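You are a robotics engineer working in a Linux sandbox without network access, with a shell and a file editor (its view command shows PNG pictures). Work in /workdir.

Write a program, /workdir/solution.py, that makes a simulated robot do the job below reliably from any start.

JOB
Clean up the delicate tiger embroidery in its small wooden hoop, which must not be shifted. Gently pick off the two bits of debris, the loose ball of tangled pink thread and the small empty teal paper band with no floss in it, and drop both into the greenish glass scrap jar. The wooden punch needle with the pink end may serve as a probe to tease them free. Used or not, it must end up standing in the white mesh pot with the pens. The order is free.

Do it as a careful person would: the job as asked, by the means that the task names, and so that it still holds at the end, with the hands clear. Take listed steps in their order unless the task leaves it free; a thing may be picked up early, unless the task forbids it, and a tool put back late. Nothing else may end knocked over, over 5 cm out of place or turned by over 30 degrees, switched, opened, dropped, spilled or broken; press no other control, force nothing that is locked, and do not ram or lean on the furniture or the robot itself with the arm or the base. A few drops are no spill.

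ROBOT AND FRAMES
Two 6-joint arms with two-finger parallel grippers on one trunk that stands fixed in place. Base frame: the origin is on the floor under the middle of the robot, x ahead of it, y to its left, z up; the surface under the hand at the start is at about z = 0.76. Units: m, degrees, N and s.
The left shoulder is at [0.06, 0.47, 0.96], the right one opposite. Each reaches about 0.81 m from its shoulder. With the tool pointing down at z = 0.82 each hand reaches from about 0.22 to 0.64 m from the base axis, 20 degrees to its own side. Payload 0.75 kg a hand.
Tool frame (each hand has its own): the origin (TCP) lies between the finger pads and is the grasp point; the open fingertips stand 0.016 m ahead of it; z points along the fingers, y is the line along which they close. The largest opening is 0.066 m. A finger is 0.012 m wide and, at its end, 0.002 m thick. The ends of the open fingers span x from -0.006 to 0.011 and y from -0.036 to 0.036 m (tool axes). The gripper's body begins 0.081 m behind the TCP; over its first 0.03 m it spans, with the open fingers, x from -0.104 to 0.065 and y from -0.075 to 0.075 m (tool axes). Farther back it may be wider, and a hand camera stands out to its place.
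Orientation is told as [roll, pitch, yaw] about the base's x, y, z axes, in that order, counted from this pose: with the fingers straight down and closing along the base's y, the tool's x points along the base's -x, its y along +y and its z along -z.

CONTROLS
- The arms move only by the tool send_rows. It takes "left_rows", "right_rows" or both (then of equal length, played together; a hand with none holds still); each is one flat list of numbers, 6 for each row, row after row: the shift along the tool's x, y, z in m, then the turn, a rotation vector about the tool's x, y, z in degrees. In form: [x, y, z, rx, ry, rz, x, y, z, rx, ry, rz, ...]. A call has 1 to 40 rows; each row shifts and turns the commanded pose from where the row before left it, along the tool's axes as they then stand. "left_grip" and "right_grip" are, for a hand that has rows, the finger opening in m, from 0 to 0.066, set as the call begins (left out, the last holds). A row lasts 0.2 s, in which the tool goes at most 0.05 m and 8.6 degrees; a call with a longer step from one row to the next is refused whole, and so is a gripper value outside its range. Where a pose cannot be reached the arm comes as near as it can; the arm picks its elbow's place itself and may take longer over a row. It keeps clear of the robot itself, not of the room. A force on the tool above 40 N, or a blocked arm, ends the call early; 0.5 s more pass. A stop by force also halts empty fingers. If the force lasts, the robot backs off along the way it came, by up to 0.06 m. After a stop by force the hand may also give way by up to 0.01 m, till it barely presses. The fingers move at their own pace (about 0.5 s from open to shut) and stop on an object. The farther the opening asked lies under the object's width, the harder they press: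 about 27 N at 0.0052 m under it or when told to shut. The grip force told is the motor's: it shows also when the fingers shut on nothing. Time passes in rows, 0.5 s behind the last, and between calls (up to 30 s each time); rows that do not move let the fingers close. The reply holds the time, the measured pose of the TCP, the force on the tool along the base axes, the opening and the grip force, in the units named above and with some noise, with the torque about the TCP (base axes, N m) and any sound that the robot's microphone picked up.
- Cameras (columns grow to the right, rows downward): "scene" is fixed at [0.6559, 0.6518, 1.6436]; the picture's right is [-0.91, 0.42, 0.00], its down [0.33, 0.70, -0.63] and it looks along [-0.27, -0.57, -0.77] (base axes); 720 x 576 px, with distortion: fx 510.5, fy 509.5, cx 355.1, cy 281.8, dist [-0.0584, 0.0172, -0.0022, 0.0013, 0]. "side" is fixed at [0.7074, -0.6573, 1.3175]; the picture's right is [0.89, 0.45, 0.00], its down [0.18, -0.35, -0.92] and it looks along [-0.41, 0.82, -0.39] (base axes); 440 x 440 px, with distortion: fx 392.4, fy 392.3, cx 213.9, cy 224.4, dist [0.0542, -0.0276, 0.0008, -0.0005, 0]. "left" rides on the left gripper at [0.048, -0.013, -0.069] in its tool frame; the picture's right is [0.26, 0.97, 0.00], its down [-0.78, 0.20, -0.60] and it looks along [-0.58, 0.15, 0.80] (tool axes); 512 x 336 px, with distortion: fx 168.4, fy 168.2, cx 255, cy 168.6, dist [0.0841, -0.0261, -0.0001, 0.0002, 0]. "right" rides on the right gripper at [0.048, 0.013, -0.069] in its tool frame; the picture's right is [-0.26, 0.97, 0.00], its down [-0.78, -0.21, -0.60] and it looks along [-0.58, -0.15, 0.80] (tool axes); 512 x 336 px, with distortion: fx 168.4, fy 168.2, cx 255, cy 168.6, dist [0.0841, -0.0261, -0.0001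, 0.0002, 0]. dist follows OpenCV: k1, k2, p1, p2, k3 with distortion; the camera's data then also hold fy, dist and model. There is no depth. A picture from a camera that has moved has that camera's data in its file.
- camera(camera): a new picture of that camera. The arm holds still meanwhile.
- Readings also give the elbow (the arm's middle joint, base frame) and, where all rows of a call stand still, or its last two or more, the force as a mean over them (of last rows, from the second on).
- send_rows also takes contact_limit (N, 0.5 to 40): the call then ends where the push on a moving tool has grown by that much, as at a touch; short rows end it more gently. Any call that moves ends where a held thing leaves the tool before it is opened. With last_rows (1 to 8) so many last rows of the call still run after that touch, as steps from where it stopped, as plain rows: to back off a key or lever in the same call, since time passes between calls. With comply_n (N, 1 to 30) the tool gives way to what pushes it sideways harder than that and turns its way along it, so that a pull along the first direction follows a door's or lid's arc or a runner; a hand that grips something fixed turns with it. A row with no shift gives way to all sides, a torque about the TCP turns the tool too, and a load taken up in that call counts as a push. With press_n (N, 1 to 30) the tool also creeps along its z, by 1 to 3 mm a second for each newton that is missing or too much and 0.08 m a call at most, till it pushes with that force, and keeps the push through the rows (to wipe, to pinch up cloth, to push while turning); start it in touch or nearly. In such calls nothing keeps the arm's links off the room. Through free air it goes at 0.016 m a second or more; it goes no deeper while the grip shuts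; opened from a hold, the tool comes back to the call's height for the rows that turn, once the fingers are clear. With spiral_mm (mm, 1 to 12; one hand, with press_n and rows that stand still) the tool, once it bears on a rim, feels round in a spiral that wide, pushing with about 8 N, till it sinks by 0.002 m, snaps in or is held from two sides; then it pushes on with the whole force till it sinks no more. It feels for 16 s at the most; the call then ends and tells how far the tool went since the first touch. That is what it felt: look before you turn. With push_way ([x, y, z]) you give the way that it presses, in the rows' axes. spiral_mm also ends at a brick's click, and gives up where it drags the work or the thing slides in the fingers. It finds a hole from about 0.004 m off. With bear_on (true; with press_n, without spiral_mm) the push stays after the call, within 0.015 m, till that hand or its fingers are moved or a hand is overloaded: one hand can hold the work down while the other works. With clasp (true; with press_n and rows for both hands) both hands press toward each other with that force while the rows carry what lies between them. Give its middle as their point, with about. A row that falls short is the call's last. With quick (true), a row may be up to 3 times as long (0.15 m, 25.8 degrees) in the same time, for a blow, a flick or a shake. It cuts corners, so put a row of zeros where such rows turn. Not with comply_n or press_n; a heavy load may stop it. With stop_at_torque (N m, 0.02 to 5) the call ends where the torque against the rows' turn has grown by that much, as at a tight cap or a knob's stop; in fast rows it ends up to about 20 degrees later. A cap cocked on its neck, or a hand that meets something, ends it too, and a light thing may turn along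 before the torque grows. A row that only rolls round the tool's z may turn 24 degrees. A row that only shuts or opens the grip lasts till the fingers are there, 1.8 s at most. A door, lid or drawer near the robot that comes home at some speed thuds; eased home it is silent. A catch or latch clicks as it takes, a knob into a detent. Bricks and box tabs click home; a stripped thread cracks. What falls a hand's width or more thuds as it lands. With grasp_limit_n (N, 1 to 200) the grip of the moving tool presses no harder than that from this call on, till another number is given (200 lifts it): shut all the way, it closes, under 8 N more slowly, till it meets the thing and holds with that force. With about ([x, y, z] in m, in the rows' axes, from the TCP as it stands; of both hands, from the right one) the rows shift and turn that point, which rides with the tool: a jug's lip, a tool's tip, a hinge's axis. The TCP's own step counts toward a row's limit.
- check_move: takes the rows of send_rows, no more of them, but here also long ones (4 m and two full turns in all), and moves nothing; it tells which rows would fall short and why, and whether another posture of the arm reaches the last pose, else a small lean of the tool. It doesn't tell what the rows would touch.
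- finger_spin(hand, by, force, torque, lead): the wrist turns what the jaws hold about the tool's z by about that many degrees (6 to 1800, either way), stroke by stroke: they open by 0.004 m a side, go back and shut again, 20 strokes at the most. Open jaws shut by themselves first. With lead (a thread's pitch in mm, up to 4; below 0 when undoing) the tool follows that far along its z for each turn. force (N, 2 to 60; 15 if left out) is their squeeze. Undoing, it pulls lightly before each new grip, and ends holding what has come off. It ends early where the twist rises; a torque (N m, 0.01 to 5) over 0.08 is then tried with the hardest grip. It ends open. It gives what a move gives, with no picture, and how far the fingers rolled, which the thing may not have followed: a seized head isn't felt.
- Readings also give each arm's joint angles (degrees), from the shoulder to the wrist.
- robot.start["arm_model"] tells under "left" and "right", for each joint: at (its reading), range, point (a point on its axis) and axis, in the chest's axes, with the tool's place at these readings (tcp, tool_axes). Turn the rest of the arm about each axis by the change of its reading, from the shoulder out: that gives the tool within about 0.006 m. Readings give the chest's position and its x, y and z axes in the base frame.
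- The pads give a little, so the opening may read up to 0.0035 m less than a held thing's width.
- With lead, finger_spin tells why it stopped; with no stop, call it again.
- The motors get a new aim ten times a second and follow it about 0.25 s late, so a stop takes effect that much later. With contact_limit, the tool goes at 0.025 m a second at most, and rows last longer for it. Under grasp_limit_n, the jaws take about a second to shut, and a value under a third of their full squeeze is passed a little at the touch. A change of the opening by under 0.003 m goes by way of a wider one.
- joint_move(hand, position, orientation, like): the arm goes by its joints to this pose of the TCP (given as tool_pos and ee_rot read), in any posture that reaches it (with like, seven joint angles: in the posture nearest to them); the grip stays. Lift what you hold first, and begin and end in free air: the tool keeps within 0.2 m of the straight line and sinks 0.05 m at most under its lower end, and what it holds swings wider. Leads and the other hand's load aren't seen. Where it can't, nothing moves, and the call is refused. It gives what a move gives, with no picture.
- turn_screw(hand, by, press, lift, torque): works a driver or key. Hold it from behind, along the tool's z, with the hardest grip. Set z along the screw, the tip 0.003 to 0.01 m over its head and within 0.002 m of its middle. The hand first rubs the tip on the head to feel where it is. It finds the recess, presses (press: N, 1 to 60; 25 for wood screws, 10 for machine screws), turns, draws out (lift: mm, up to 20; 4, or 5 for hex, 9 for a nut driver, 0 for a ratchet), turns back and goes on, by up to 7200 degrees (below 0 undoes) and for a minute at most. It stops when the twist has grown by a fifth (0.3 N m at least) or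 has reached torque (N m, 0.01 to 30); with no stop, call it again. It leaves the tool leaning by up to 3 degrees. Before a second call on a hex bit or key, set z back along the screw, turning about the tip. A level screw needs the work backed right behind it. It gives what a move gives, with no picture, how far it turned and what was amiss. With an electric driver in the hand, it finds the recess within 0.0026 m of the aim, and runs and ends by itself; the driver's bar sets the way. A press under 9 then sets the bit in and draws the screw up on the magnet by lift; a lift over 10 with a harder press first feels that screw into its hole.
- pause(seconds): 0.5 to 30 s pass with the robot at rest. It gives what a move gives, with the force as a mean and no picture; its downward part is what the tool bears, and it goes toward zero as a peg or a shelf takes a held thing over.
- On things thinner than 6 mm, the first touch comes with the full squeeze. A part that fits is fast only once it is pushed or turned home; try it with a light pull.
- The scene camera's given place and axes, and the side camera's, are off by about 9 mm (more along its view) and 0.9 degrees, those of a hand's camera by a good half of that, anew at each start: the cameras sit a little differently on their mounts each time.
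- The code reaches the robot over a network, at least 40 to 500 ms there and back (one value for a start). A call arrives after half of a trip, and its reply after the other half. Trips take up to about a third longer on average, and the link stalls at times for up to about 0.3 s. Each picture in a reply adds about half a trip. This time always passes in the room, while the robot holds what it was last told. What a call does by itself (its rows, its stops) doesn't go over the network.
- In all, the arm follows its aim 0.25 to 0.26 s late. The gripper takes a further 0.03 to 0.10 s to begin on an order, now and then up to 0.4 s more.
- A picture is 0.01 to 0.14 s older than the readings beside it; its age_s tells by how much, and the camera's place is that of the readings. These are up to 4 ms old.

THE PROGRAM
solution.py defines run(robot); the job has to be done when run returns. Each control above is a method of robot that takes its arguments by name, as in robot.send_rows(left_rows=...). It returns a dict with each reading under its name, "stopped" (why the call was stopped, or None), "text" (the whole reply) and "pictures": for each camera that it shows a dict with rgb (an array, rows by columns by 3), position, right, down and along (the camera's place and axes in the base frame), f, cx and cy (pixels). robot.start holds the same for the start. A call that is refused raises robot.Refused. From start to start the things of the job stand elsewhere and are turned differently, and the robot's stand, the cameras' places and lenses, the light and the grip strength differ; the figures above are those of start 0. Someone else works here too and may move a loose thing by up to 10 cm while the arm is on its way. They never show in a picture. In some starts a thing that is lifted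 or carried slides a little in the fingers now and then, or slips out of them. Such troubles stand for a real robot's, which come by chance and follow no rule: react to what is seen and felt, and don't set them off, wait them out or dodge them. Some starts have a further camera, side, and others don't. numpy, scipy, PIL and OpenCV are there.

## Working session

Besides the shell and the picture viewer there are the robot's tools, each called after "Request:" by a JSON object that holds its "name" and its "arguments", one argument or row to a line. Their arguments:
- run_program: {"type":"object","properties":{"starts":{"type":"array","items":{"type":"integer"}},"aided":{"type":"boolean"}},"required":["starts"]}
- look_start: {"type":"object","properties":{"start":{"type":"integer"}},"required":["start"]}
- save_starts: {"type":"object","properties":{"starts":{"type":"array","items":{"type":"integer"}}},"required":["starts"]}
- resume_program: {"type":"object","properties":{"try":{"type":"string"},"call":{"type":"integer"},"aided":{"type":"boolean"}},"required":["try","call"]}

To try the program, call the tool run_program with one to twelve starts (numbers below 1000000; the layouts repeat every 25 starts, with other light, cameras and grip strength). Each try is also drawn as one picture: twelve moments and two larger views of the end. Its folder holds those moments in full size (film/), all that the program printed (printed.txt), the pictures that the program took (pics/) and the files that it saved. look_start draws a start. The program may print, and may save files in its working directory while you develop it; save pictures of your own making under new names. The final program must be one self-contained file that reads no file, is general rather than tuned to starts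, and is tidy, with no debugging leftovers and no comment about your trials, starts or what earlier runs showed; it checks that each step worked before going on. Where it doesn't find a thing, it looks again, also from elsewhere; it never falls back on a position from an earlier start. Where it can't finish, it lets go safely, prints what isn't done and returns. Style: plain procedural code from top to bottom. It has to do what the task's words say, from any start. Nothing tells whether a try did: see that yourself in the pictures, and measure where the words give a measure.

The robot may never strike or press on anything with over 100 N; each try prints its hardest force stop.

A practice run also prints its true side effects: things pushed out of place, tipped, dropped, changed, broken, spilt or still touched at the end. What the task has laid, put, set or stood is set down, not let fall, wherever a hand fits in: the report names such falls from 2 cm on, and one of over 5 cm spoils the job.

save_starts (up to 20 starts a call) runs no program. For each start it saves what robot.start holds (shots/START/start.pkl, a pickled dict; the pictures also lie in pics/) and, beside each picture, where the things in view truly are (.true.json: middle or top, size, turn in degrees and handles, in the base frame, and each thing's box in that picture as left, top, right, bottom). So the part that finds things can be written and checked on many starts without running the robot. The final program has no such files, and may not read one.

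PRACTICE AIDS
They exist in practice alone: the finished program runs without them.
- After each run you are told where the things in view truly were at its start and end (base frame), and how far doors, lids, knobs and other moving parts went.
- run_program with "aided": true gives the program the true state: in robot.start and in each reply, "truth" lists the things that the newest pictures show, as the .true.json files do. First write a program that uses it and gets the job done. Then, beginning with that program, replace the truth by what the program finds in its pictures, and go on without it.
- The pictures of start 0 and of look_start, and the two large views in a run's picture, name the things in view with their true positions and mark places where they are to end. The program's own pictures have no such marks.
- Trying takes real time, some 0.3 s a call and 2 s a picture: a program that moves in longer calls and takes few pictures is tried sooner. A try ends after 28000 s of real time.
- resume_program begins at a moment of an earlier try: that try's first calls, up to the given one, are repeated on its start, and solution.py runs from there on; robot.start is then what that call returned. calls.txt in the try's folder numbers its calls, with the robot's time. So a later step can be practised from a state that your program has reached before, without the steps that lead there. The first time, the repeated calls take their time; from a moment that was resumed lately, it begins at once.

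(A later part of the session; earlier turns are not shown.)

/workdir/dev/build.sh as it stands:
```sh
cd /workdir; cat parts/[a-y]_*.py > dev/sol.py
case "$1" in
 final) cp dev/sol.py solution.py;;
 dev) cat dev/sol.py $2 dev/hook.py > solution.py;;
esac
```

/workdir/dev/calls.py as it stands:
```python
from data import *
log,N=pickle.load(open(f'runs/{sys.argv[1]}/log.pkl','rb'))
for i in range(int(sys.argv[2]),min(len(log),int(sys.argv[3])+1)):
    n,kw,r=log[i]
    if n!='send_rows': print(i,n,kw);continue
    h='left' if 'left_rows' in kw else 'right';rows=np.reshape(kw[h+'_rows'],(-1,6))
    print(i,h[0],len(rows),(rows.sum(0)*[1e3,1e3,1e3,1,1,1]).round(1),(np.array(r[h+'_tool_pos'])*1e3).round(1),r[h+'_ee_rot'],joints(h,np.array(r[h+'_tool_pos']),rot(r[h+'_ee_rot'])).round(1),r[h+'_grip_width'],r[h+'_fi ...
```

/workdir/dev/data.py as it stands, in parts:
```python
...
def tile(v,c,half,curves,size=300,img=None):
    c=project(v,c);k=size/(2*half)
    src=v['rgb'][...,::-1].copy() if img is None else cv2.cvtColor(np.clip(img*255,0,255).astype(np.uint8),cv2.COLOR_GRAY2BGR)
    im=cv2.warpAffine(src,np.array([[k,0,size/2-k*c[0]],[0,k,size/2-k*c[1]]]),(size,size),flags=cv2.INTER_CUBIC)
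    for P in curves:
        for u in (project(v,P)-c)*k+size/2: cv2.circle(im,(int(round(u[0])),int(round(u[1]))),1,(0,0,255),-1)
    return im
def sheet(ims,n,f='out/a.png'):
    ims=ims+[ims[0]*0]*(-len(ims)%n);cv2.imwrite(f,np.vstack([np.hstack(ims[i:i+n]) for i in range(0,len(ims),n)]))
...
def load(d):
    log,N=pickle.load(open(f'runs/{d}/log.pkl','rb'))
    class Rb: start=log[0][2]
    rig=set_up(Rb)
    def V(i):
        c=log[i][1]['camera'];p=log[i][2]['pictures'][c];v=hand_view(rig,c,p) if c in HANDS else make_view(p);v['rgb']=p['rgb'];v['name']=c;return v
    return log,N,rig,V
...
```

Request:
{"name": "run_program", "arguments": {
  "starts": [2,4,5,6,7,8],
  "aided": true
}}

```text
start 2: the program ran to its end; ended at 303 s after 195 calls; force stops 0; side effects: none; picture: runs/022_start2/film.png
truly, at the start (base frame, m): thread tangle middle [0.654, 0.37, 0.781], turned 67.0 degrees; scrap jar middle [0.427, 0.143, 0.803], turned -27.0 degrees; empty skein band middle [0.646, 0.33, 0.775], turned -90.0 degrees; punch needle middle [0.414, 0.02, 0.769], turned -90.0 degrees; pen pot middle [0.35, -0.1, 0.809], turned -90.0 degrees; tiger embroidery hoop middle [0.664, 0.352, 0.767], turned -90.0 degrees; pen middle [0.343, -0.09, 0.823], turned 71.0 degrees; pen middle [0.35, -0.107, 0.823], turned -109.0 degrees; thread tangle middle [0.426, 0.16, 0.772], turned -27.0 degrees; thread tangle middle [0.442, 0.135, 0.772], turned -27.0 degrees; floss cone middle [0.565, -0.22, 0.824], turned -90.0 degrees; practice hoop middle [0.59, -0.048, 0.765], turned -70.0 degrees; linen cloth middle [0.636, 0.384, 0.764]; parked thread middle [0.645, 0.399, 0.773]
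truly, at the end (base frame, m): thread tangle middle [0.408, 0.135, 0.775], turned 0.0 degrees; scrap jar middle [0.427, 0.143, 0.803], turned -27.0 degrees; empty skein band middle [0.431, 0.143, 0.782], turned -151.0 degrees; punch needle middle [0.372, -0.106, 0.827], turned -111.0 degrees; pen pot middle [0.35, -0.1, 0.809], turned -90.0 degrees; tiger embroidery hoop middle [0.664, 0.352, 0.767], turned -90.0 degrees; winder crank middle [0.534, -0.43, 0.823], turned to 0.0 degrees (shut 0.0, open 360.0); winder chuck middle [0.565, -0.33, 0.806], turned to 0.0 degrees (shut 0.0, open 360.0); floss cone middle [0.565, -0.22, 0.824], turned -90.0 degrees; thread tangle middle [0.426, 0.161, 0.772], turned -28.0 degrees; pen middle [0.35, -0.107, 0.823], turned -109.0 degrees; linen cloth middle [0.636, 0.384, 0.764]; pen middle [0.343, -0.09, 0.823], turned 71.0 degrees
truly, parts that move: winder chuck turns from 0 (shut) to 360 (open) degrees: 0 at the start, 0 to 0 on the way, 0 at the end; hoop thumb screw turns from -360 (shut) to 360 (open) degrees: -0 at the start, -0 to -0 on the way, -0 at the end; practice hoop screw turns from -360 (shut) to 0 (open) degrees: 0 at the start, 0 to 0 on the way, 0 at the end; winder crank turns from 0 (shut) to 360 (open) degrees: 0 at the start, 0 to 0 on the way, 0 at the end
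Done.

start 4: the program ran to its end; ended at 789 s after 528 calls; force stops 0; side effects: none; picture: runs/022_start4/film.png
truly, at the start (base frame, m): thread tangle middle [0.654, 0.37, 0.781], turned 67.0 degrees; scrap jar middle [0.434, 0.245, 0.803], turned 135.0 degrees; empty skein band middle [0.646, 0.329, 0.775], turned -90.0 degrees; punch needle middle [0.414, 0.02, 0.769], turned -90.0 degrees; pen pot middle [0.35, -0.1, 0.809], turned -90.0 degrees; tiger embroidery hoop middle [0.664, 0.351, 0.767], turned -90.0 degrees; pen middle [0.343, -0.09, 0.823], turned 71.0 degrees; pen middle [0.35, -0.107, 0.823], turned -109.0 degrees; thread tangle middle [0.43, 0.228, 0.772], turned 135.0 degrees; thread tangle middle [0.422, 0.257, 0.772], turned 135.0 degrees; practice hoop middle [0.59, -0.048, 0.765], turned -70.0 degrees; floss cone middle [0.565, -0.22, 0.824], turned -90.0 degrees
truly, at the end (base frame, m): thread tangle middle [0.445, 0.257, 0.775], turned 19.0 degrees; scrap jar middle [0.434, 0.245, 0.803], turned 135.0 degrees; empty skein band middle [0.43, 0.248, 0.784], turned -138.0 degrees; punch needle middle [0.414, 0.015, 0.769], turned -89.0 degrees; pen pot middle [0.352, -0.108, 0.809], turned -90.0 degrees; tiger embroidery hoop middle [0.663, 0.352, 0.767], turned -90.0 degrees; winder crank middle [0.534, -0.43, 0.823], turned to 0.0 degrees (shut 0.0, open 360.0); winder chuck middle [0.565, -0.33, 0.806], turned to 0.0 degrees (shut 0.0, open 360.0); thread tangle middle [0.421, 0.257, 0.772], turned 135.0 degrees; thread tangle middle [0.43, 0.228, 0.772], turned 136.0 degrees; floss cone middle [0.565, -0.22, 0.824], turned -90.0 degrees; pen middle [0.35, -0.113, 0.823], turned -121.0 degrees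; pen middle [0.344, -0.097, 0.823], turned 71.0 degrees; parked thread middle [0.647, 0.397, 0.778]; parked thread middle [0.647, 0.395, 0.774]; linen cloth middle [0.636, 0.384, 0.764]
truly, parts that move: winder crank turns from 0 (shut) to 360 (open) degrees: 0 at the start, 0 to 0 on the way, 0 at the end; winder chuck turns from 0 (shut) to 360 (open) degrees: 0 at the start, 0 to 0 on the way, 0 at the end; hoop thumb screw turns from -360 (shut) to 360 (open) degrees: -0 at the start, -0 to -0 on the way, 0 at the end; practice hoop screw turns from -360 (shut) to 0 (open) degrees: 0 at the start, 0 to 0 on the way, 0 at the end
Not done: the punch needle does not stand in the pen pot.

start 5: the program ran to its end; ended at 317 s after 190 calls; force stops 0; side effects: none; picture: runs/022_start5/film.png
truly, at the start (base frame, m): thread tangle middle [0.654, 0.37, 0.781], turned 67.0 degrees; scrap jar middle [0.376, 0.181, 0.803], turned -179.0 degrees; empty skein band middle [0.646, 0.329, 0.775], turned -90.0 degrees; punch needle middle [0.414, 0.02, 0.769], turned -90.0 degrees; pen pot middle [0.35, -0.1, 0.809], turned -90.0 degrees; tiger embroidery hoop middle [0.664, 0.351, 0.767], turned -90.0 degrees; pen middle [0.343, -0.09, 0.823], turned 71.0 degrees; pen middle [0.35, -0.107, 0.823], turned -109.0 degrees; thread tangle middle [0.385, 0.166, 0.772], turned -179.0 degrees; thread tangle middle [0.359, 0.181, 0.772], turned -179.0 degrees; practice hoop middle [0.59, -0.048, 0.765], turned -70.0 degrees; floss cone middle [0.565, -0.22, 0.824], turned -90.0 degrees
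truly, at the end (base frame, m): thread tangle middle [0.387, 0.2, 0.776], turned -28.0 degrees; scrap jar middle [0.376, 0.181, 0.803], turned -179.0 degrees; empty skein band middle [0.38, 0.181, 0.78], turned -174.0 degrees; punch needle middle [0.371, -0.11, 0.827], turned -97.0 degrees; pen pot middle [0.35, -0.1, 0.809], turned -90.0 degrees; tiger embroidery hoop middle [0.664, 0.351, 0.767], turned -90.0 degrees; winder crank middle [0.534, -0.43, 0.823], turned to 0.0 degrees (shut 0.0, open 360.0); winder chuck middle [0.565, -0.33, 0.806], turned to 0.0 degrees (shut 0.0, open 360.0); thread tangle middle [0.358, 0.18, 0.772], turned -179.0 degrees; thread tangle middle [0.385, 0.166, 0.772], turned 179.0 degrees; floss cone middle [0.565, -0.22, 0.824], turned -90.0 degrees; pen middle [0.35, -0.107, 0.823], turned -109.0 degrees; linen cloth middle [0.636, 0.384, 0.764]; pen middle [0.343, -0.09, 0.823], turned 71.0 degrees
truly, parts that move: winder crank turns from 0 (shut) to 360 (open) degrees: 0 at the start, 0 to 0 on the way, 0 at the end; winder chuck turns from 0 (shut) to 360 (open) degrees: 0 at the start, 0 to 0 on the way, 0 at the end; hoop thumb screw turns from -360 (shut) to 360 (open) degrees: -0 at the start, -0 to -0 on the way, 0 at the end; practice hoop screw turns from -360 (shut) to 0 (open) degrees: 0 at the start, 0 to 0 on the way, 0 at the end
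Done.

start 6: the program ran to its end; ended at 460 s after 275 calls; force stops 0; side effects: pen black was pushed out of place; picture: runs/022_start6/film.png
truly, at the start (base frame, m): thread tangle middle [0.654, 0.37, 0.781], turned 67.0 degrees; scrap jar middle [0.306, 0.171, 0.803], turned 68.0 degrees; empty skein band middle [0.646, 0.329, 0.775], turned -90.0 degrees; punch needle middle [0.414, 0.02, 0.769], turned -90.0 degrees; pen pot middle [0.35, -0.1, 0.809], turned -90.0 degrees; tiger embroidery hoop middle [0.664, 0.351, 0.767], turned -90.0 degrees; pen middle [0.343, -0.09, 0.823], turned 71.0 degrees; pen middle [0.35, -0.107, 0.823], turned -109.0 degrees; thread tangle middle [0.289, 0.169, 0.772], turned 68.0 degrees; thread tangle middle [0.312, 0.187, 0.772], turned 68.0 degrees; linen cloth middle [0.636, 0.384, 0.764]; practice hoop middle [0.59, -0.048, 0.765], turned -70.0 degrees; floss cone middle [0.565, -0.22, 0.824], turned -90.0 degrees; hoop thumb screw middle [0.721, 0.375, 0.769], turned to -0.0 degrees (shut -360.0, open 360.0); butter floss skein middle [0.692, 0.504, 0.766], turned -90.0 degrees
truly, at the end (base frame, m): thread tangle middle [0.322, 0.16, 0.776], turned 69.0 degrees; scrap jar middle [0.306, 0.171, 0.803], turned 68.0 degrees; empty skein band middle [0.309, 0.158, 0.767], turned -62.0 degrees; punch needle middle [0.373, -0.12, 0.826], turned -133.0 degrees; pen pot middle [0.36, -0.104, 0.809], turned -110.0 degrees; tiger embroidery hoop middle [0.663, 0.352, 0.767], turned -90.0 degrees; winder crank middle [0.534, -0.43, 0.823], turned to 0.0 degrees (shut 0.0, open 360.0); winder chuck middle [0.565, -0.33, 0.806], turned to 0.0 degrees (shut 0.0, open 360.0); thread tangle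 middle [0.313, 0.187, 0.772], turned 68.0 degrees; thread tangle middle [0.289, 0.169, 0.772], turned 67.0 degrees; floss cone middle [0.565, -0.22, 0.824], turned -90.0 degrees; pen middle [0.36, -0.112, 0.823], turned -119.0 degrees; pen middle [0.359, -0.094, 0.823], turned 47.0 degrees; linen cloth middle [0.636, 0.384, 0.764]
truly, parts that move: hoop thumb screw turns from -360 (shut) to 360 (open) degrees: -0 at the start, -0 to -0 on the way, 0 at the end; winder crank turns from 0 (shut) to 360 (open) degrees: 0 at the start, 0 to 0 on the way, 0 at the end; winder chuck turns from 0 (shut) to 360 (open) degrees: 0 at the start, 0 to 0 on the way, 0 at the end; practice hoop screw turns from -360 (shut) to 0 (open) degrees: 0 at the start, 0 to 0 on the way, 0 at the end
Done.

start 7: the program ran to its end; ended at 249 s after 142 calls; force stops 0; side effects: none; picture: runs/022_start7/film.png
truly, at the start (base frame, m): thread tangle middle [0.654, 0.37, 0.781], turned 67.0 degrees; scrap jar middle [0.423, 0.27, 0.803], turned -100.0 degrees; empty skein band middle [0.646, 0.329, 0.775], turned -90.0 degrees; punch needle middle [0.414, 0.02, 0.769], turned -90.0 degrees; pen pot middle [0.35, -0.1, 0.809], turned -90.0 degrees; tiger embroidery hoop middle [0.664, 0.351, 0.767], turned -90.0 degrees; pen middle [0.343, -0.09, 0.823], turned 71.0 degrees; pen middle [0.35, -0.107, 0.823], turned -109.0 degrees; thread tangle middle [0.439, 0.276, 0.772], turned -100.0 degrees; thread tangle middle [0.42, 0.253, 0.772], turned -100.0 degrees; floss cone middle [0.565, -0.22, 0.824], turned -90.0 degrees; practice hoop middle [0.59, -0.048, 0.765], turned -70.0 degrees
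truly, at the end (base frame, m): thread tangle middle [0.407, 0.271, 0.775], turned -62.0 degrees; scrap jar middle [0.423, 0.27, 0.803], turned -100.0 degrees; empty skein band middle [0.423, 0.27, 0.784], turned -137.0 degrees; punch needle middle [0.371, -0.108, 0.827], turned -118.0 degrees; pen pot middle [0.35, -0.1, 0.809], turned -90.0 degrees; tiger embroidery hoop middle [0.664, 0.351, 0.767], turned -90.0 degrees; winder crank middle [0.534, -0.43, 0.823], turned to 0.0 degrees (shut 0.0, open 360.0); thread tangle middle [0.44, 0.276, 0.772], turned -100.0 degrees; thread tangle middle [0.42, 0.251, 0.772], turned -98.0 degrees; winder chuck middle [0.565, -0.33, 0.806], turned to 0.0 degrees (shut 0.0, open 360.0); floss cone middle [0.565, -0.22, 0.824], turned -90.0 degrees; parked thread middle [0.645, 0.399, 0.773]; pen middle [0.35, -0.107, 0.823], turned -109.0 degrees; linen cloth middle [0.636, 0.384, 0.764]; pen middle [0.343, -0.09, 0.823], turned 71.0 degrees
truly, parts that move: winder crank turns from 0 (shut) to 360 (open) degrees: 0 at the start, 0 to 0 on the way, 0 at the end; winder chuck turns from 0 (shut) to 360 (open) degrees: 0 at the start, 0 to 0 on the way, 0 at the end; hoop thumb screw turns from -360 (shut) to 360 (open) degrees: -0 at the start, -0 to -0 on the way, -0 at the end; practice hoop screw turns from -360 (shut) to 0 (open) degrees: 0 at the start, 0 to 0 on the way, 0 at the end
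Done.

start 8: the program ran to its end; ended at 286 s after 186 calls; force stops 0; side effects: none; picture: runs/022_start8/film.png
truly, at the start (base frame, m): thread tangle middle [0.654, 0.37, 0.781], turned 67.0 degrees; scrap jar middle [0.518, 0.201, 0.803], turned 165.0 degrees; empty skein band middle [0.646, 0.33, 0.775], turned -90.0 degrees; punch needle middle [0.414, 0.02, 0.769], turned -90.0 degrees; pen pot middle [0.35, -0.1, 0.809], turned -90.0 degrees; tiger embroidery hoop middle [0.664, 0.352, 0.767], turned -90.0 degrees; pen middle [0.343, -0.09, 0.823], turned 71.0 degrees; pen middle [0.35, -0.107, 0.823], turned -109.0 degrees; thread tangle middle [0.502, 0.205, 0.772], turned 165.0 degrees; floss cone middle [0.565, -0.22, 0.824], turned -90.0 degrees; thread tangle middle [0.522, 0.185, 0.772], turned 165.0 degrees; practice hoop middle [0.59, -0.048, 0.765], turned -70.0 degrees
truly, at the end (base frame, m): thread tangle middle [0.525, 0.209, 0.774], turned 36.0 degrees; scrap jar middle [0.518, 0.201, 0.803], turned 165.0 degrees; empty skein band middle [0.512, 0.199, 0.782], turned -118.0 degrees; punch needle middle [0.372, -0.102, 0.827], turned -104.0 degrees; pen pot middle [0.35, -0.099, 0.809], turned -91.0 degrees; tiger embroidery hoop middle [0.664, 0.351, 0.767], turned -90.0 degrees; winder crank middle [0.534, -0.43, 0.823], turned to 0.0 degrees (shut 0.0, open 360.0); winder chuck middle [0.565, -0.33, 0.806], turned to 0.0 degrees (shut 0.0, open 360.0); floss cone middle [0.565, -0.22, 0.824], turned -90.0 degrees; thread tangle middle [0.5, 0.205, 0.772], turned 165.0 degrees; pen middle [0.35, -0.105, 0.823], turned -110.0 degrees; linen cloth middle [0.636, 0.384, 0.764]; pen middle [0.343, -0.089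, 0.823], turned 70.0 degrees; thread tangle middle [0.522, 0.184, 0.772], turned 164.0 degrees
truly, parts that move: winder crank turns from 0 (shut) to 360 (open) degrees: 0 at the start, 0 to 0 on the way, 0 at the end; winder chuck turns from 0 (shut) to 360 (open) degrees: 0 at the start, 0 to 0 on the way, 0 at the end; hoop thumb screw turns from -360 (shut) to 360 (open) degrees: -0 at the start, -0 to -0 on the way, 0 at the end; practice hoop screw turns from -360 (shut) to 0 (open) degrees: 0 at the start, 0 to 0 on the way, 0 at the end
Done.
```

```bash
cd /workdir && for s in 2 4 5 6 7 8; do echo == $s; grep -E "^[0-9]+ (down|shut|lost) (paper|thread)" runs/022_start$s/notes.txt | cut -c1-130 | sed 's/paper band/B/;s/thread tangle/T/'; done; for s in 4 6; do echo == $s; grep -vE "paper|thread| jar |stand |needle \{" runs/022_start$s/notes.txt | cut -c1-170 | head -48; done
```

```text
== 2
24 down T [0.0012 -0.0004 0.001] 0.0009635 [-10.44 25.43 44.64 1.753 58 -0.8685] [1.5 -12.8 -10.5]
25 shut T 0.005883 0.0202
56 down B [0.002 0.0015 0.0018] 0.001648 [-17.05 26.7 47.97 11.67 54.17 -43.43] [-1.7 -17.7 21]
65 down B [-0.0037 0.002 0.0033] 0.003534 [-17.19 27.36 48.7 11.58 55.25 -43.54] [-1 -16.8 21]
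73 down B [-0.0028 0.0006 0.0037] 0.003838 [-17.22 27.33 48.56 11.43 55.12 -43.27] [-1.2 -16.9 20.8]
80 down B [-0.0031 0.0005 0.0055] 0.005643 [-17.31 27.51 48.56 11.63 55.33 -43.54] [-1.1 -17 20.9]
86 down B [-0.0035 0.0005 0.0071] 0.007341 [-17.32 27.56 48.27 11.59 55.95 -43.47] [-0.9 -16.8 20.9]
92 down B [0.0019 -0.0017 0.0093] 0.009118 [-17.31 27.74 48.51 11.55 53.94 -43.21] [-2.2 -18.2 20.7]
110 down B [-0.0021 0.0001 0.0009] 0.001009 [-17.14 26.97 48.5 11.08 54.51 -43.61] [-1.8 -16.9 21.4]
111 shut B 0.004982 0.0258
== 4
22 down T [-0.0017 0.0014 -0.0022] -0.002205 [-10.12 23.97 42.65 1.836 60.83 -0.9103] [1.6 -10.5 -10.1]
28 down T [0.0007 -0.0028 0.0075] 0.007605 [-10.16 25.11 43.06 1.022 60.66 -0.9507] [0.8 -11.4 -9.7]
34 down T [-0.0003 0.0016 0.0075] 0.0075 [-9.912 25.04 42.94 1.007 60.91 -0.8933] [0.8 -11.2 -9.5]
40 down T [-0.0001 -0.0029 0.0071] 0.007136 [-10.22 25.04 42.97 0.986 60.87 -0.7895] [0.8 -11.2 -9.9]
46 down T [-0.0013 0.0016 0.0071] 0.007001 [-10.11 25.24 43.38 1.724 60.67 -0.8574] [1.5 -11.2 -10.1]
51 down T [0.0024 0.0014 0.0155] 0.01551 [-10.03 25.18 41.6 1.611 62.3 -0.8812] [1.4 -11.3 -9.9]
66 down T [-0.0022 0.0009 -0.0009] -0.0008937 [-9.991 24.45 43.36 1.056 60.29 -0.6129] [0.9 -10.8 -9.9]
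67 shut T 0.003695 0.0192
101 down B [-0.0009 0.0025 -0.0018] -0.001878 [-16.4 24.13 43.62 10.6 60.14 -41.28] [1 -14.1 20.3]
107 down B [0.001 0.0011 0.0075] 0.007489 [-16.56 24.25 42.01 10.72 61.95 -41.31] [1.2 -14.2 20.4]
117 down B [-0.0032 -0.0008 0.0025] 0.002517 [-16.93 24.47 43.43 11.05 61.2 -41.72] [1.6 -14 20.1]
123 down B [0.0044 -0.0019 0.0138] 0.01379 [-16.58 24.48 41.27 10.2 62.05 -41.52] [0.2 -14.6 21]
133 down B [-0.004 0.0018 0.0028] 0.002789 [-16.44 24.73 43.68 10.04 61.36 -41.43] [1 -13.3 20.8]
139 down B [0.0038 -0.0029 0.0152] 0.01529 [-16.82 24.92 41.89 10.64 61.65 -41.51] [0.4 -15 20.5]
156 down B [-0.0007 0.0024 0.0011] 0.001032 [-16.52 24.06 42.85 10.92 61.28 -41.53] [1.5 -14 20.4]
157 shut B 0.00404 0.026
== 5
23 down T [0.0018 -0.0008 -0.001] -0.0009915 [-10.55 24.78 44.28 2.348 57.92 -1.2] [2 -12.6 -10.6]
24 shut T 0.003922 0.0214
55 down B [-0.0013 -0.0003 -0.002] -0.001991 [-17.86 25.9 47.66 14.57 55.43 -47.86] [0.3 -18.1 23]
60 down B [0.0001 0 0.0089] 0.008913 [-17.86 26.47 46.58 14.45 57.17 -47.73] [0.4 -18.1 23.3]
66 down B [-0.0006 0.0003 0.0102] 0.01019 [-17.86 26.47 46.28 14.45 57.8 -47.57] [0.7 -17.9 23.2]
73 down B [0.0002 -0.0006 0.0075] 0.007467 [-17.85 26.51 46.99 14.45 56.45 -47.8] [0.1 -18.3 23.3]
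79 down B [-0.0039 0.0002 0.0059] 0.00604 [-17.85 26.62 47.3 14.2 57.34 -47.5] [0.8 -17.4 23.1]
85 down B [0.0005 0.0008 0.0085] 0.008418 [-17.89 26.62 47.07 15.01 56.56 -48.05] [0.5 -18.6 23.2]
105 down B [0.0002 0.0004 0.0003] 0.000279 [-17.82 25.51 46.43 14.56 56.51 -48.21] [0.4 -18 23.6]
106 shut B 0.002013 0.0258
== 6
27 down T [0.001 -0.0041 -0.0021] -0.002461 [-7.597 24.53 43.85 -6.923 59.02 5.153] [-5.6 -12 -9.2]
32 down T [-0.0008 0.0002 0.01] 0.009993 [-7.209 24.93 42.05 -6.298 62.73 5.06] [-5.2 -10.5 -9.4]
40 down T [0.0012 0.0017 0.0037] 0.003842 [-7.118 24.69 42.85 -6.294 60.98 5.114] [-5.1 -11.2 -9.2]
48 down T [-0.0039 0.0007 0.0021] 0.002048 [-7.103 24.81 43.32 -6.584 61.71 4.81] [-5.5 -10.1 -8.8]
54 down T [0.0033 0.001 0.0116] 0.01171 [-6.959 24.79 41.51 -6.956 62.34 5.057] [-5.8 -11.3 -8.8]
64 down T [-0.0016 -0.0013 0.0027] 0.002567 [-7.278 25.01 43.69 -6.823 60.67 5.153] [-5.6 -11 -9.1]
84 down T [-0.0027 -0.0017 -0.0002] -0.0004574 [-7.402 23.12 40.31 -6.605 64.22 4.471] [-5.7 -8.9 -9]
85 shut T 0.002638 0.0216
115 down B [-0.0025 0.0001 0.0004] 0.0002915 [-13.62 24.01 42.5 0.931 62.57 -31.21] [-3.9 -8.1 17.5]
116 shut B 0.005348 0
124 down B [0.0035 -0.0025 0.0072] 0.007069 [-13.41 23.84 41.04 0.2875 62.78 -31.24] [-5 -8.7 18.1]
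132 down B [-0.004 0.0012 0.0037] 0.003614 [-13.23 24.11 42.06 0.1777 63.87 -31.04] [-4.1 -7.1 18]
140 down B [-0.0003 0.0034 0.0036] 0.003909 [-13.08 24.09 42.06 0.7759 62.94 -30.49] [-4 -8.2 17.4]
149 down B [-0.0038 0.0014 0.0032] 0.003159 [-13.39 24.26 42.41 0.9302 63.39 -30.9] [-3.6 -7.7 17.4]
154 down B [0.0041 0.0002 0.016] 0.01613 [-13.54 24.33 40.16 1.221 64.49 -30.96] [-4 -8.9 17.3]
171 down B [-0.001 0.0018 0.0008] 0.0009133 [-13.3 24.22 42.78 0.7249 62.21 -30.39] [-4.1 -8.3 17.1]
172 shut B 0.00504 0.0001
179 down B [0 0.0007 0.0074] 0.007431 [-13.42 24.19 41.54 0.97 63.44 -30.5] [-3.9 -8.4 17]
185 down B [0.0013 -0.0003 0.0105] 0.01051 [-13.39 24.15 40.9 0.4809 64.01 -30.35] [-4.3 -8.2 17.1]
193 down B [-0.0016 0.0004 -0.0004] -0.0004054 [-13.3 24.21 43.21 0.3933 61.48 -30.23] [-4.5 -8.4 17.1]
194 shut B 0.002548 0.026
== 7
25 down T [-0.0039 -0.0021 0.0007] 0.0007259 [-9.477 23.17 41.39 -0.8955 61.9 0.9372] [-0.7 -9.9 -10]
26 shut T 0.005824 0.0208
58 down B [-0.0003 0.0006 0.0006] 0.0005466 [-15.79 23.37 41.68 8.883 62.07 -39.95] [0.5 -12.6 20.6]
59 shut B 0.00337 0.0258
== 8
23 down T [-0.0027 -0.0028 -0.0025] -0.002526 [-10.17 24.22 43.31 0.7558 60.51 -0.1426] [0.7 -10.4 -10.4]
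30 down T [-0.0009 0.0026 0.003] 0.002961 [-9.828 24.53 42.83 1.344 61.19 0.0128] [1.3 -10.5 -10.5]
36 down T [-0.002 0.0012 0.0058] 0.005768 [-10.04 24.62 42.41 1.38 61.9 -0.1937] [1.3 -10.3 -10.5]
42 down T [-0.0002 0 0.0096] 0.009635 [-10.05 24.76 41.97 1.292 62.08 0.2352] [1.3 -10.7 -10.9]
48 down T [0.0042 -0.0009 0.0132] 0.01324 [-10.05 24.87 41.6 1.374 61.68 -0.6984] [1.2 -11.6 -10]
56 down T [-0.004 0.0015 0.004] 0.003896 [-10.04 25.16 43.85 1.38 61.02 -0.7086] [1.2 -10.3 -10]
70 down T [0.001 0.0029 0.0002] 0.0001116 [-9.814 23.97 42.34 1.456 60.82 -0.0366] [1.4 -10.8 -10.5]
71 shut T 0.002594 0.0211
102 down B [-0 0.0019 -0] -8.347e-05 [-16.22 23.74 42.49 10.04 61.23 -38.47] [1.5 -13.5 18]
103 shut B 0.0002742 0.0259
== 4
179 pens (([-0.0176 -0.0261 0.006] [0.0051 0.0483 0.1248]) ([0.0158 0.0273 0.006] [-0.0181 -0.0452 0.1233]))
180 hand left {end:[0.4754 0.0114 0.769] way:[-1 0.0084 -0] rating:[0.9714]} [18.47 7.252]
196 down [0.0016 -0.0012 -0.0012]
197 shut [0.0015 -0.0013 -0.0011] 0.0173
198 in hand {end:[0.0155 -0 0.0103] way:[-0.9992 -0 -0.0388]}
198 plan (0.002909 [0.006 -0.015 0.013] 0.001457 0.001487 [-30 6] 15.9)
207 held {end:[0.0392 -0.0227 0.2674] way:[-0.0923 0.0374 -0.995] rating:[0.6714 0.8 0.6714]}
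207 stage [0.105 0.05 0] 0.1284 0.01153 [0.0214 -0.0029 0.127] [-0.0035 -0.0118 -0.0002] [-73.82 38.29 62.2 108.6 47.04 60.16]
214 held {end:[0.0246 -0.0314 0.2434] way:[-0.0655 0.0817 -0.9945] rating:[0.4286 0.8286 0.5143 0.7714]}
214 stage [0.105 0.05 0] 0.1038 0.004894 [0.0102 -0.0059 0.1031] [0.0192 0.0203 0] [-75.34 35.99 62.76 109.9 49.04 57.89]
221 held {end:[0.0246 -0.0232 0.1916] way:[-0.0974 0.0289 -0.9948] rating:[0.7429 0.9286 0.7429]}
221 stage [0.05 0] 0.05177 0.002615 [0.0061 -0.0045 0.0513] [0.0082 -0.0035 -0.0009] [-75.39 31.81 65.71 115.1 51.72 47.47]
228 held {end:[0.023 -0.0274 0.1794] way:[-0.1194 0.0785 -0.9897] rating:[0.2571 0.3286 0.2571 0.4714]}
230 plan (0.002923 [0.006 -0.015 0.013] 0.001457 0.001487 [-30 6] 16.05)
237 held {end:[0.0377 -0.0248 0.267] way:[-0.0931 0.0342 -0.9951] rating:[0.7 0.6857 0.7714]}
237 stage [0.105 0.05 0] 0.128 0.009271 [0.0198 -0.0054 0.1267] [-0.0026 -0.0116 -0.0002] [-74.04 38.08 61.71 108.4 46.97 60.27]
244 held {end:[0.0256 -0.0285 0.2424] way:[-0.0696 0.0738 -0.9948] rating:[0.5286 0.7714 0.4857 0.8429]}
244 stage [0.105 0.05 0] 0.1027 0.001949 [0.0107 -0.004 0.1021] [0.0137 0.0082 -0.0005] [-75.25 36.18 63.15 110 49.18 57.99]
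251 held {end:[0.0251 -0.0221 0.1905] way:[-0.0967 0.032 -0.9948] rating:[0.6429 0.9286 0.6143]}
251 stage [0.05 0] 0.05066 0.003698 [0.0067 -0.003 0.0502] [0.0048 -0.0146 -0.0011] [-75.41 31.67 65.54 114.7 51.76 48.59]
258 held {end:[0.0217 -0.0272 0.1794] way:[-0.1259 0.0789 -0.9889] rating:[0.2143 0.3143 0.3 0.5]}
260 plan (0.002906 [0.006 -0.015 0.013] 0.001457 0.001487 [-30 6] 15.88)
267 held {end:[0.0369 -0.0254 0.2646] way:[-0.0949 0.0377 -0.9948] rating:[0.6571 0.7 0.7857]}
267 stage [0.105 0.05 0] 0.1256 0.008449 [0.0187 -0.0056 0.1243] [-0.0064 -0.0082 0.0002] [-74.13 37.78 61.59 108.5 47.24 60.12]
274 held {end:[0.0258 -0.0288 0.2438] way:[-0.0657 0.0783 -0.9948] rating:[0.4429 0.8429 0.5429 0.8286]}
274 stage [0.105 0.05 0] 0.1041 0.002592 [0.0114 -0.0038 0.1035] [0.0161 0.0137 -0.0002] [-75.23 36.22 63.04 109.9 49.26 58.13]
281 held {end:[0.0247 -0.0234 0.19] way:[-0.0987 0.0352 -0.9945] rating:[0.7 0.9143 0.5714]}
281 stage [0.05 0] 0.05018 0.002748 [0.0061 -0.0038 0.0497] [0.0064 -0.0062 -0.0009] [-75.36 31.63 65.51 114.8 51.62 48.14]
288 held {end:[0.0223 -0.0244 0.178] way:[-0.1098 0.0618 -0.992] rating:[0.3429 0.3286 0.2286 0.3714]}
290 plan (0.002917 [0.006 -0.015 0.013] 0.001457 0.001487 [-30 6] 15.99)
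297 held {end:[0.0377 -0.0247 0.2661] way:[-0.096 0.0232 -0.9951] rating:[0.6714 0.6857 0.8571]}
297 stage [0.105 0.05 0] 0.1272 0.009388 [0.0195 -0.0068 0.1257] [-0.0038 -0.0184 -0.0002] [-74.01 37.93 61.67 108.6 46.89 59.79]
304 held {end:[0.0254 -0.0282 0.242] way:[-0.0748 0.0645 -0.9951] rating:[0.3 0.6571 0.6429 0.8143]}
304 stage [0.105 0.05 0] 0.1022 0.001877 [0.0098 -0.0049 0.1016] [0.0096 -0.0098 -0.0015] [-75.25 36.24 63.1 109.6 48.91 58.71]
311 held {end:[0.0244 -0.0249 0.1904] way:[-0.0952 0.0528 -0.9941] rating:[0.7571 0.9286 0.7143]}
311 stage [0.05 0] 0.05059 0.002321 [0.0062 -0.0032 0.0501] [0.0034 -0.0102 -0.0009] [-75.5 31.51 64.92 113.9 51.45 50.28]
318 held {end:[0.023 -0.024 0.1788] way:[-0.1332 0.0598 -0.9893] rating:[0.2429 0.3143 0.3571 0.4857]}
318 stage [0] 0.03904 0.003712 [-0.0001 -0.0013 0.0392] [-0.0347 -0.0034 0.0038] [-76.24 26.49 65.96 117.3 54.69 43.83]
325 held {end:[0.0128 -0.0234 0.1555] way:[0.01 0.0863 -0.9962] rating:[0.3571 0.2571 0.4429]}
325 stage [0] 0.01545 0.007558 [0.0081 0.0027 0.0149] [0.0178 0.0635 0.0035] [-76.52 22.22 63.03 122.4 59.71 40.64]
332 held {end:[0.0231 -0.0216 0.1712] way:[-0.1497 0.0195 -0.9885] rating:[0.2143 0.2429 0.3429 0.3143]}
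334 plan (0.00274 [0.006 -0.015 0.013] 0.001457 0.001487 [-30 6] 14.21)
341 held {end:[0.0362 -0.0289 0.2678] way:[-0.0852 0.0195 -0.9962] rating:[0.6429 0.7714 0.6143]}
341 stage [0.105 0.05 0] 0.1289 0.008936 [0.0193 -0.0114 0.1272] [0.0048 -0.0274 -0.0013] [-74.37 35.82 57.37 106.3 46.63 63.2]
348 held {end:[0.0268 -0.0289 0.2426] way:[-0.0639 0.084 -0.9944] rating:[0.3429 0.7714 0.5143 0.8286]}
348 stage [0.105 0.05 0] 0.1031 0.003963 [0.0126 -0.0031 0.1024] [0.0249 0.0019 -0.0017] [-75.13 34.82 59.96 107.6 48.13 61.49]
355 held {end:[0.0243 -0.0229 0.1894] way:[-0.1009 0.0394 -0.9941] rating:[0.8143 0.9286 0.5143]}
355 stage [0.05 0] 0.04957 0.002627 [0.0054 -0.0029 0.0492] [0.0143 -0.0147 -0.0022] [-75.41 30.73 63.13 113 50.36 50.68]
== 6
216 pens (([-0.0176 -0.0261 0.006] [0.0079 0.048 0.1244]) ([0.0033 0.0313 0.006] [-0.0147 -0.0464 0.1234]))
217 hand left {end:[0.4862 -0.002 0.769] way:[-0.9999 -0.0155 0] rating:[1]} [12.81 4.665]
231 down [0.0002 0.0033 0.0025]
232 shut [-0.0001 0.0033 0.0024] 0.0176
233 in hand {end:[0.0169 0 0.0102] way:[-0.997 0 0.0773]}
233 plan (0.00812 [0.009 -0.009 0.013] 0.0063 0.005024 [-25 6] 16.66)
242 held {end:[0.0019 -0.0501 0.2855] way:[-0.053 0.0777 -0.9956] rating:[0.6857 0.7 0 0.7]}
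242 stage [0.105 0.05 0] 0.1444 0.04396 [-0.0139 -0.0312 0.1451] [0.0367 0.0407 -0.0003] [-75.42 37.86 56.97 93.17 49.36 73.07]
249 held {end:[0.0327 -0.0213 0.2386] way:[-0.1148 0.0544 -0.9919] rating:[0.7571 0.7714 0.8429 0.7857]}
249 stage [0.105 0.05 0] 0.09922 0.003139 [0.009 -0.0053 0.0987] [0.0198 0.0453 -0.001] [-71.34 38.52 66.01 100.5 46.22 60.16]
256 held {end:[0.0254 -0.0173 0.1951] way:[-0.0946 0.0393 -0.9947] rating:[0.6857 0.8429 0.8571 0.9143]}
256 stage [0.05 0] 0.055 0.001195 [0.0043 -0.0032 0.0547] [0.0198 0.0464 -0.0013] [-71.82 34.72 69.28 108 49.23 49.61]
263 held {end:[0.0205 -0.0155 0.1378] way:[-0.1109 0.0391 -0.9931] rating:[0.6143 0.5571 0.5714 0.7857]}
263 stage [0] -0.002535 0.002939 [-0.0027 -0.0015 -0.0024] [0.0049 0.0433 0.0002] [-72.29 28.52 69.6 112.5 51.75 42.06]
274 standing 0.5336 [0.024 0.016 0.002] [0.039 0.3509 -0.9356]
```

```bash
cd /workdir && cat > dev/tr.py <<'E'
from data import *
log,N=pickle.load(open(f'runs/{sys.argv[1]}/log.pkl','rb'))
names=sys.argv[4].split(',') if len(sys.argv)>4 else ['pen pot','punch needle','pen']
last={}
for i in range(int(sys.argv[2]),min(len(log),int(sys.argv[3])+1)):
    n,kw,r=log[i];out=[]
    for t in r.get('truth',[]) if n in('camera','start') else []:
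        if t['name'] in names:
            k=t['name']+(str(t['yaw']>0) if t['name']=='pen' else '')+(str(round(t['size'][0],3)) if 0 else '');val=([round(c*1e3) for c in t['centre']],t.get('yaw'),t.get('tilt'))
            if last.get(k)!=val: out.append((t['name'],*val));last[k]=val
    if out: print(i,*out)
E
python3 dev/tr.py 022_start4 170 240; python3 dev/calls.py 022_start4 215 229 | grep -v camera| cut -c1-200; echo; python3 dev/tr.py 022_start6 210 280; python3 dev/calls.py 022_start6 250 275 | grep -v camera | cut -c1-200
```

```text
170 ('punch needle', [414, 20, 769], -90.0, 89) ('pen pot', [350, -100, 809], -90.0, 0) ('pen', [343, -90, 823], 71.0, 111)
173 ('pen', [350, -107, 823], -109.0, 123)
203 ('punch needle', [383, -122, 964], -121.0, 5)
205 ('punch needle', [383, -122, 963], -121.0, 6)
210 ('punch needle', [370, -127, 941], -121.0, 6)
212 ('punch needle', [370, -126, 939], -121.0, 6)
217 ('punch needle', [367, -122, 889], -121.0, 6)
219 ('punch needle', [367, -122, 887], -121.0, 6)
224 ('punch needle', [360, -120, 839], -121.0, 6)
226 ('punch needle', [360, -120, 838], -121.0, 6)
233 ('punch needle', [381, -124, 963], -122.0, 6) ('pen', [349, -107, 823], -111.0, 124) ('pen', [342, -90, 823], 72.0, 110)
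235 ('punch needle', [381, -125, 963], -122.0, 6)
240 ('punch needle', [372, -124, 940], -121.0, 6)
215 l 12 [-53.4  -4.5  -2.2   0.   -0.4  -2.2] [ 361.8 -122.7  942.7] [23.3, 85.9, 173.3] [-75.3  32.   65.6 115.2  51.6  47.4] 0.0173 33.5 
216 r 6 [ 1.2 11.2  3.3  2.4  0.2  4.6] [ 288.5 -222.8 1004.8] [5.1, -32.9, 63.1] [ 36.1  98.3 115.9  26.1  47.6 -42. ] 0.0663 0.0 
218 r 18 [   4.3 -144.6   -2.9  -34.8    6.2  -60.7] [ 439.  -210.4  995.9] [6.6, -33.0, 131.9] [  22.5   47.2   51.4   29.   103.1 -109. ] 0.0663 0.0 
222 l 10 [-46.5   3.1  -1.9  -0.1   0.2   0.8] [ 354.6 -121.4  891.4] [4.0, 85.5, 154.1] [-76.1  26.4  65.5 117.5  54.2  43.4] 0.0173 33.0 
223 r 4 [-4.6 -2.2 -1.8  0.2  0.3 -0.8] [ 440.8 -208.4 1000.1] [5.9, -32.8, 132.8] [  22.7   46.9   50.    29.   103.7 -109. ] 0.0663 0.1 
225 r 18 [-16.4 146.5   7.3  35.4  -4.9  60.9] [ 286.7 -221.9 1006. ] [4.5, -33.6, 63.4] [ 36.7  99.  116.4  25.9  46.7 -41.7] 0.0663 0.1 
229 l 13 [157.7   0.6 -10.1  -0.2   0.8  -1.2] [ 353.3 -122.7 1021.9] [1.8, 85.2, 151.7] [-76.2  40.5  64.2 105.6  48.2  62.2] 0.0173 32.6 

210 ('punch needle', [414, 20, 769], -90.0, 89) ('pen pot', [350, -100, 809], -90.0, 0) ('pen', [350, -107, 823], -109.0, 123) ('pen', [343, -90, 823], 71.0, 111)
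238 ('punch needle', [348, -145, 982], -112.0, 5)
240 ('punch needle', [349, -145, 981], -112.0, 6)
241 ('punch needle', [349, -145, 980], -112.0, 6)
245 ('punch needle', [375, -118, 934], -112.0, 8)
247 ('punch needle', [375, -118, 935], -112.0, 7)
249 ('punch needle', [375, -118, 936], -112.0, 7)
252 ('punch needle', [369, -115, 892], -113.0, 6)
254 ('punch needle', [369, -115, 891], -113.0, 7)
256 ('punch needle', [369, -115, 890], -113.0, 7)
259 ('punch needle', [364, -113, 835], -113.0, 7)
261 ('punch needle', [363, -113, 834], -113.0, 7)
270 ('punch needle', [373, -120, 826], -133.0, 15) ('pen pot', [360, -104, 809], -110.0, 0) ('pen', [360, -112, 823], -119.0, 123) ('pen', [359, -94, 823], 47.0, 80)
250 l 13 [-68.3  -4.    4.5   0.4   0.3   1.3] [394.8 -86.6 930.9] [18.1, 79.3, 173.6] [-71.8  34.9  69.1 107.8  49.1  49.7] 0.0175 23.5 
251 r 4 [ 6.2 -0.8 17.7 -1.2  2.5  1.1] [ 282.3 -223.7  998.3] [6.1, -32.5, 63.4] [ 36.1  98.4 117.2  27.3  47.7 -43.4] 0.066 0.0 
253 r 18 [  -5.  -143.7  -20.   -34.     4.8  -61.1] [ 434.6 -206.2 1000.7] [6.9, -33.3, 132.6] [  23.2   47.3   50.7   29.3  104.1 -108.6] 0.066 0.1 
257 l 10 [-54.5  -3.3   4.6  -0.   -0.1   0.2] [389.9 -84.1 874.3] [16.8, 79.2, 172.4] [-72.2  28.6  69.4 112.4  51.7  42.2] 0.0175 23.6 
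258 r 4 [ -8.    4.1 -16.2   2.    0.9  -1.5] [ 436.6 -207.9 1002.6] [5.8, -33.4, 133.8] [  22.9   47.3   50.4   29.4  104.2 -109.7] 0.066 0.1 
260 r 18 [ -8.  143.3  22.1  34.2  -5.6  61.7] [ 280.5 -224.7 1008. ] [5.2, -34.1, 63.4] [ 36.3 100.4 117.4  27.1  47.3 -42.7] 0.066 0.0 
264 l 2 [0. 0. 0. 0. 0. 0.] [388.9 -84.6 873.2] [16.0, 79.5, 171.2] [-72.3  28.5  69.7 113.1  51.8  41.7] 0.0255 0.1 
265 l 15 [ 33.5   2.6 -54.5  -0.1   1.   -1.5] [346.1 -63.  892.7] [15.1, 79.4, 170.3] [-76.5  35.7  80.2 111.5  55.8  39.6] 0.0255 0.0 
266 l 13 [139.2   8.8 -22.5  -0.4   0.1  -0.3] [ 343.3  -61.9 1031.6] [15.4, 79.3, 170.6] [-76.8  51.4  77.3  97.8  51.3  62. ] 0.0255 0.2 
267 l 40 [ 291.5  -82.    73.3  106.6    8.7 -146.4] [ 319.9  421.8 1048.9] [7.5, -0.9, -13.0] [-16.2  97.2 100.3   7.6  86.4  -3.7] 0.0255 0.0 
268 l 4 [  8.6  44.7  -1.    8.1   0.9 -12.8] [ 318.9  470.2 1051.1] [-1.7, -0.7, -0.2] [  1.4  98.1 100.4  -1.7  87.1   1.7] 0.0255 0.1 
269 r 4 [ 0.6 -3.3 12.6 -1.5  2.5  0.7] [ 283.1 -221.6  999.6] [6.4, -32.1, 63.0] [ 36.5  97.9 116.4  26.8  48.1 -42.3] 0.066 0.0 
271 r 18 [   0.8 -142.8  -17.5  -33.6    4.9  -61.4] [ 435.8 -208.5 1000.8] [6.4, -33.2, 133.1] [  22.9   47.4   50.9   29.1  104.  -109.3] 0.066 0.1 
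275 r 28 [205.8  28.  -81.6  32.1   8.3 133.4] [ 318.9 -469.8 1051.6] [0.8, -0.9, 0.0] [ -0.6  98.3 100.4   0.8  87.   -0.6] 0.066 0.0 
```

```bash
cd /workdir && cat > dev/pv.py <<'E'
from data import *
# pot close-ups: pv.py RUN from to
log,N,rig,V=load(sys.argv[1]);ims=[]
pot=[t['centre'] for n,kw,r in log for t in r.get('truth',[]) if t['name']=='pen pot']
pot=np.array(pot[0] if pot else [.35,-.1,.81])
for i in range(int(sys.argv[2]),min(len(log),int(sys.argv[3])+1)):
    if log[i][0]=='camera':
        v=V(i);c=pot+[0,0,.03];half=.11*v['focal'][0]/np.linalg.norm(c-v['place'])
        im=tile(v,c,half,[],350);cv2.putText(im,f"{i} {v['name']}",(3,14),0,.5,(0,0,255),1);ims.append(im)
sheet(ims,4)
E
python3 dev/pv.py 022_start4 216 228; cp out/a.png out/b.png; python3 dev/pv.py 022_start6 251 275
```

```text
(no output)
```

View /workdir/out/b.png

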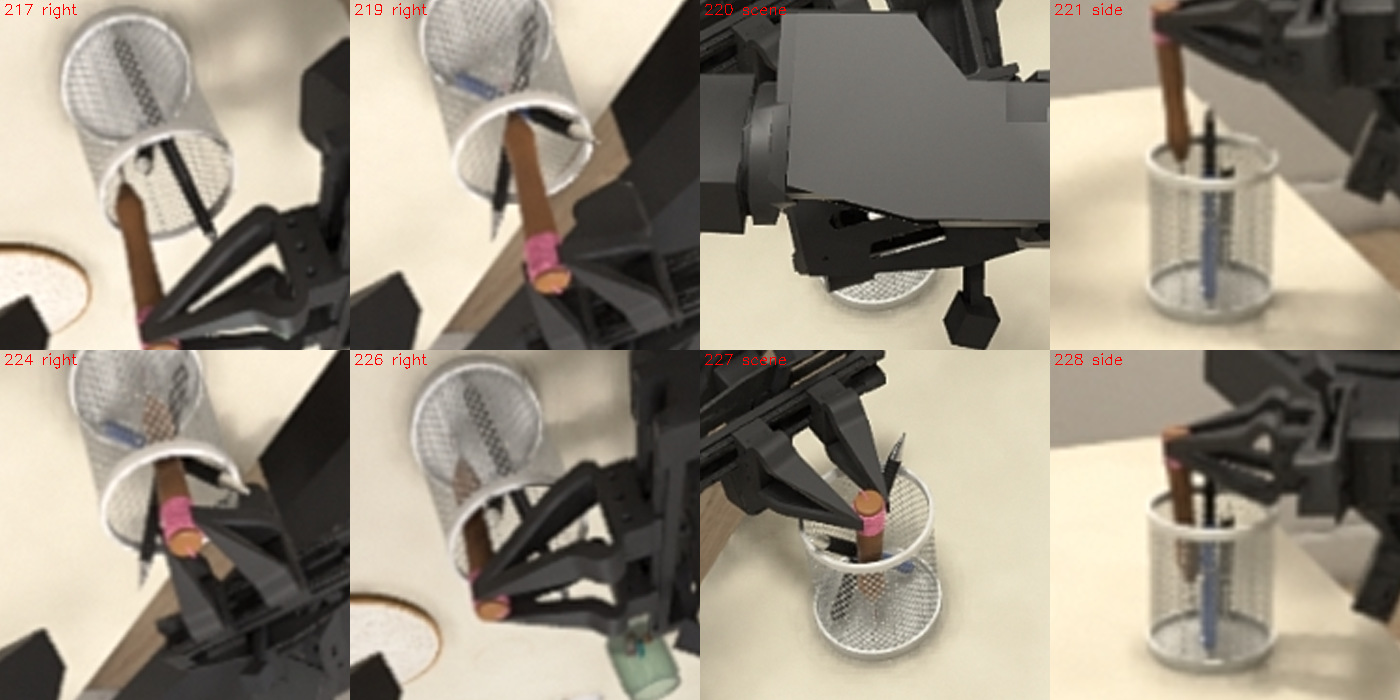

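View /workdir/out/a.png

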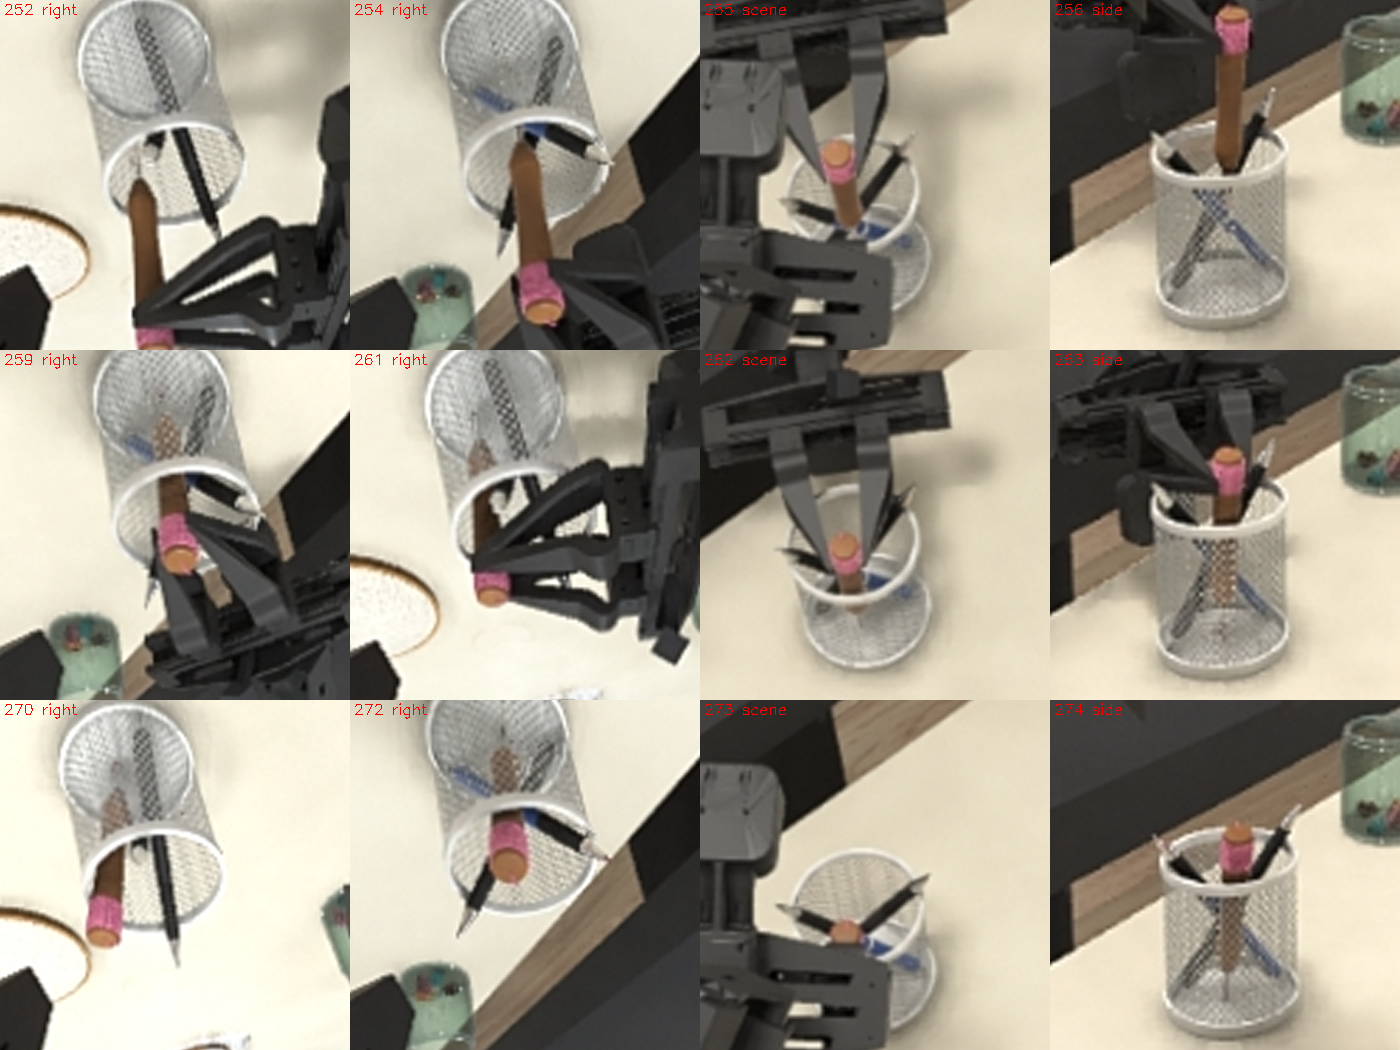

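```bash
cd /workdir && python3 - <<'E'
import pickle
log,N=pickle.load(open('runs/022_start6/log.pkl','rb'))
calls=[log[i][1] for i in range(264,269)]
open('dev/main3.py','w').write('''

def run(robot):
    def show(tag):
        r = robot.camera(camera="side")
        print(tag, [(t["name"], t["centre"], t.get("yaw")) for t in r["truth"] if t["name"] in ("pen pot", "pen")])
    show("start")
    for k, kw in enumerate(%r):
        rows = kw["left_rows"]
        for a in range(0, len(rows), 48):
            robot.send_rows(**dict(kw, left_rows=rows[a:a + 48]))
            show((k, a // 6))
''' % calls)
E
sh dev/build.sh dev dev/main3.py
```

```text
(no output)
```

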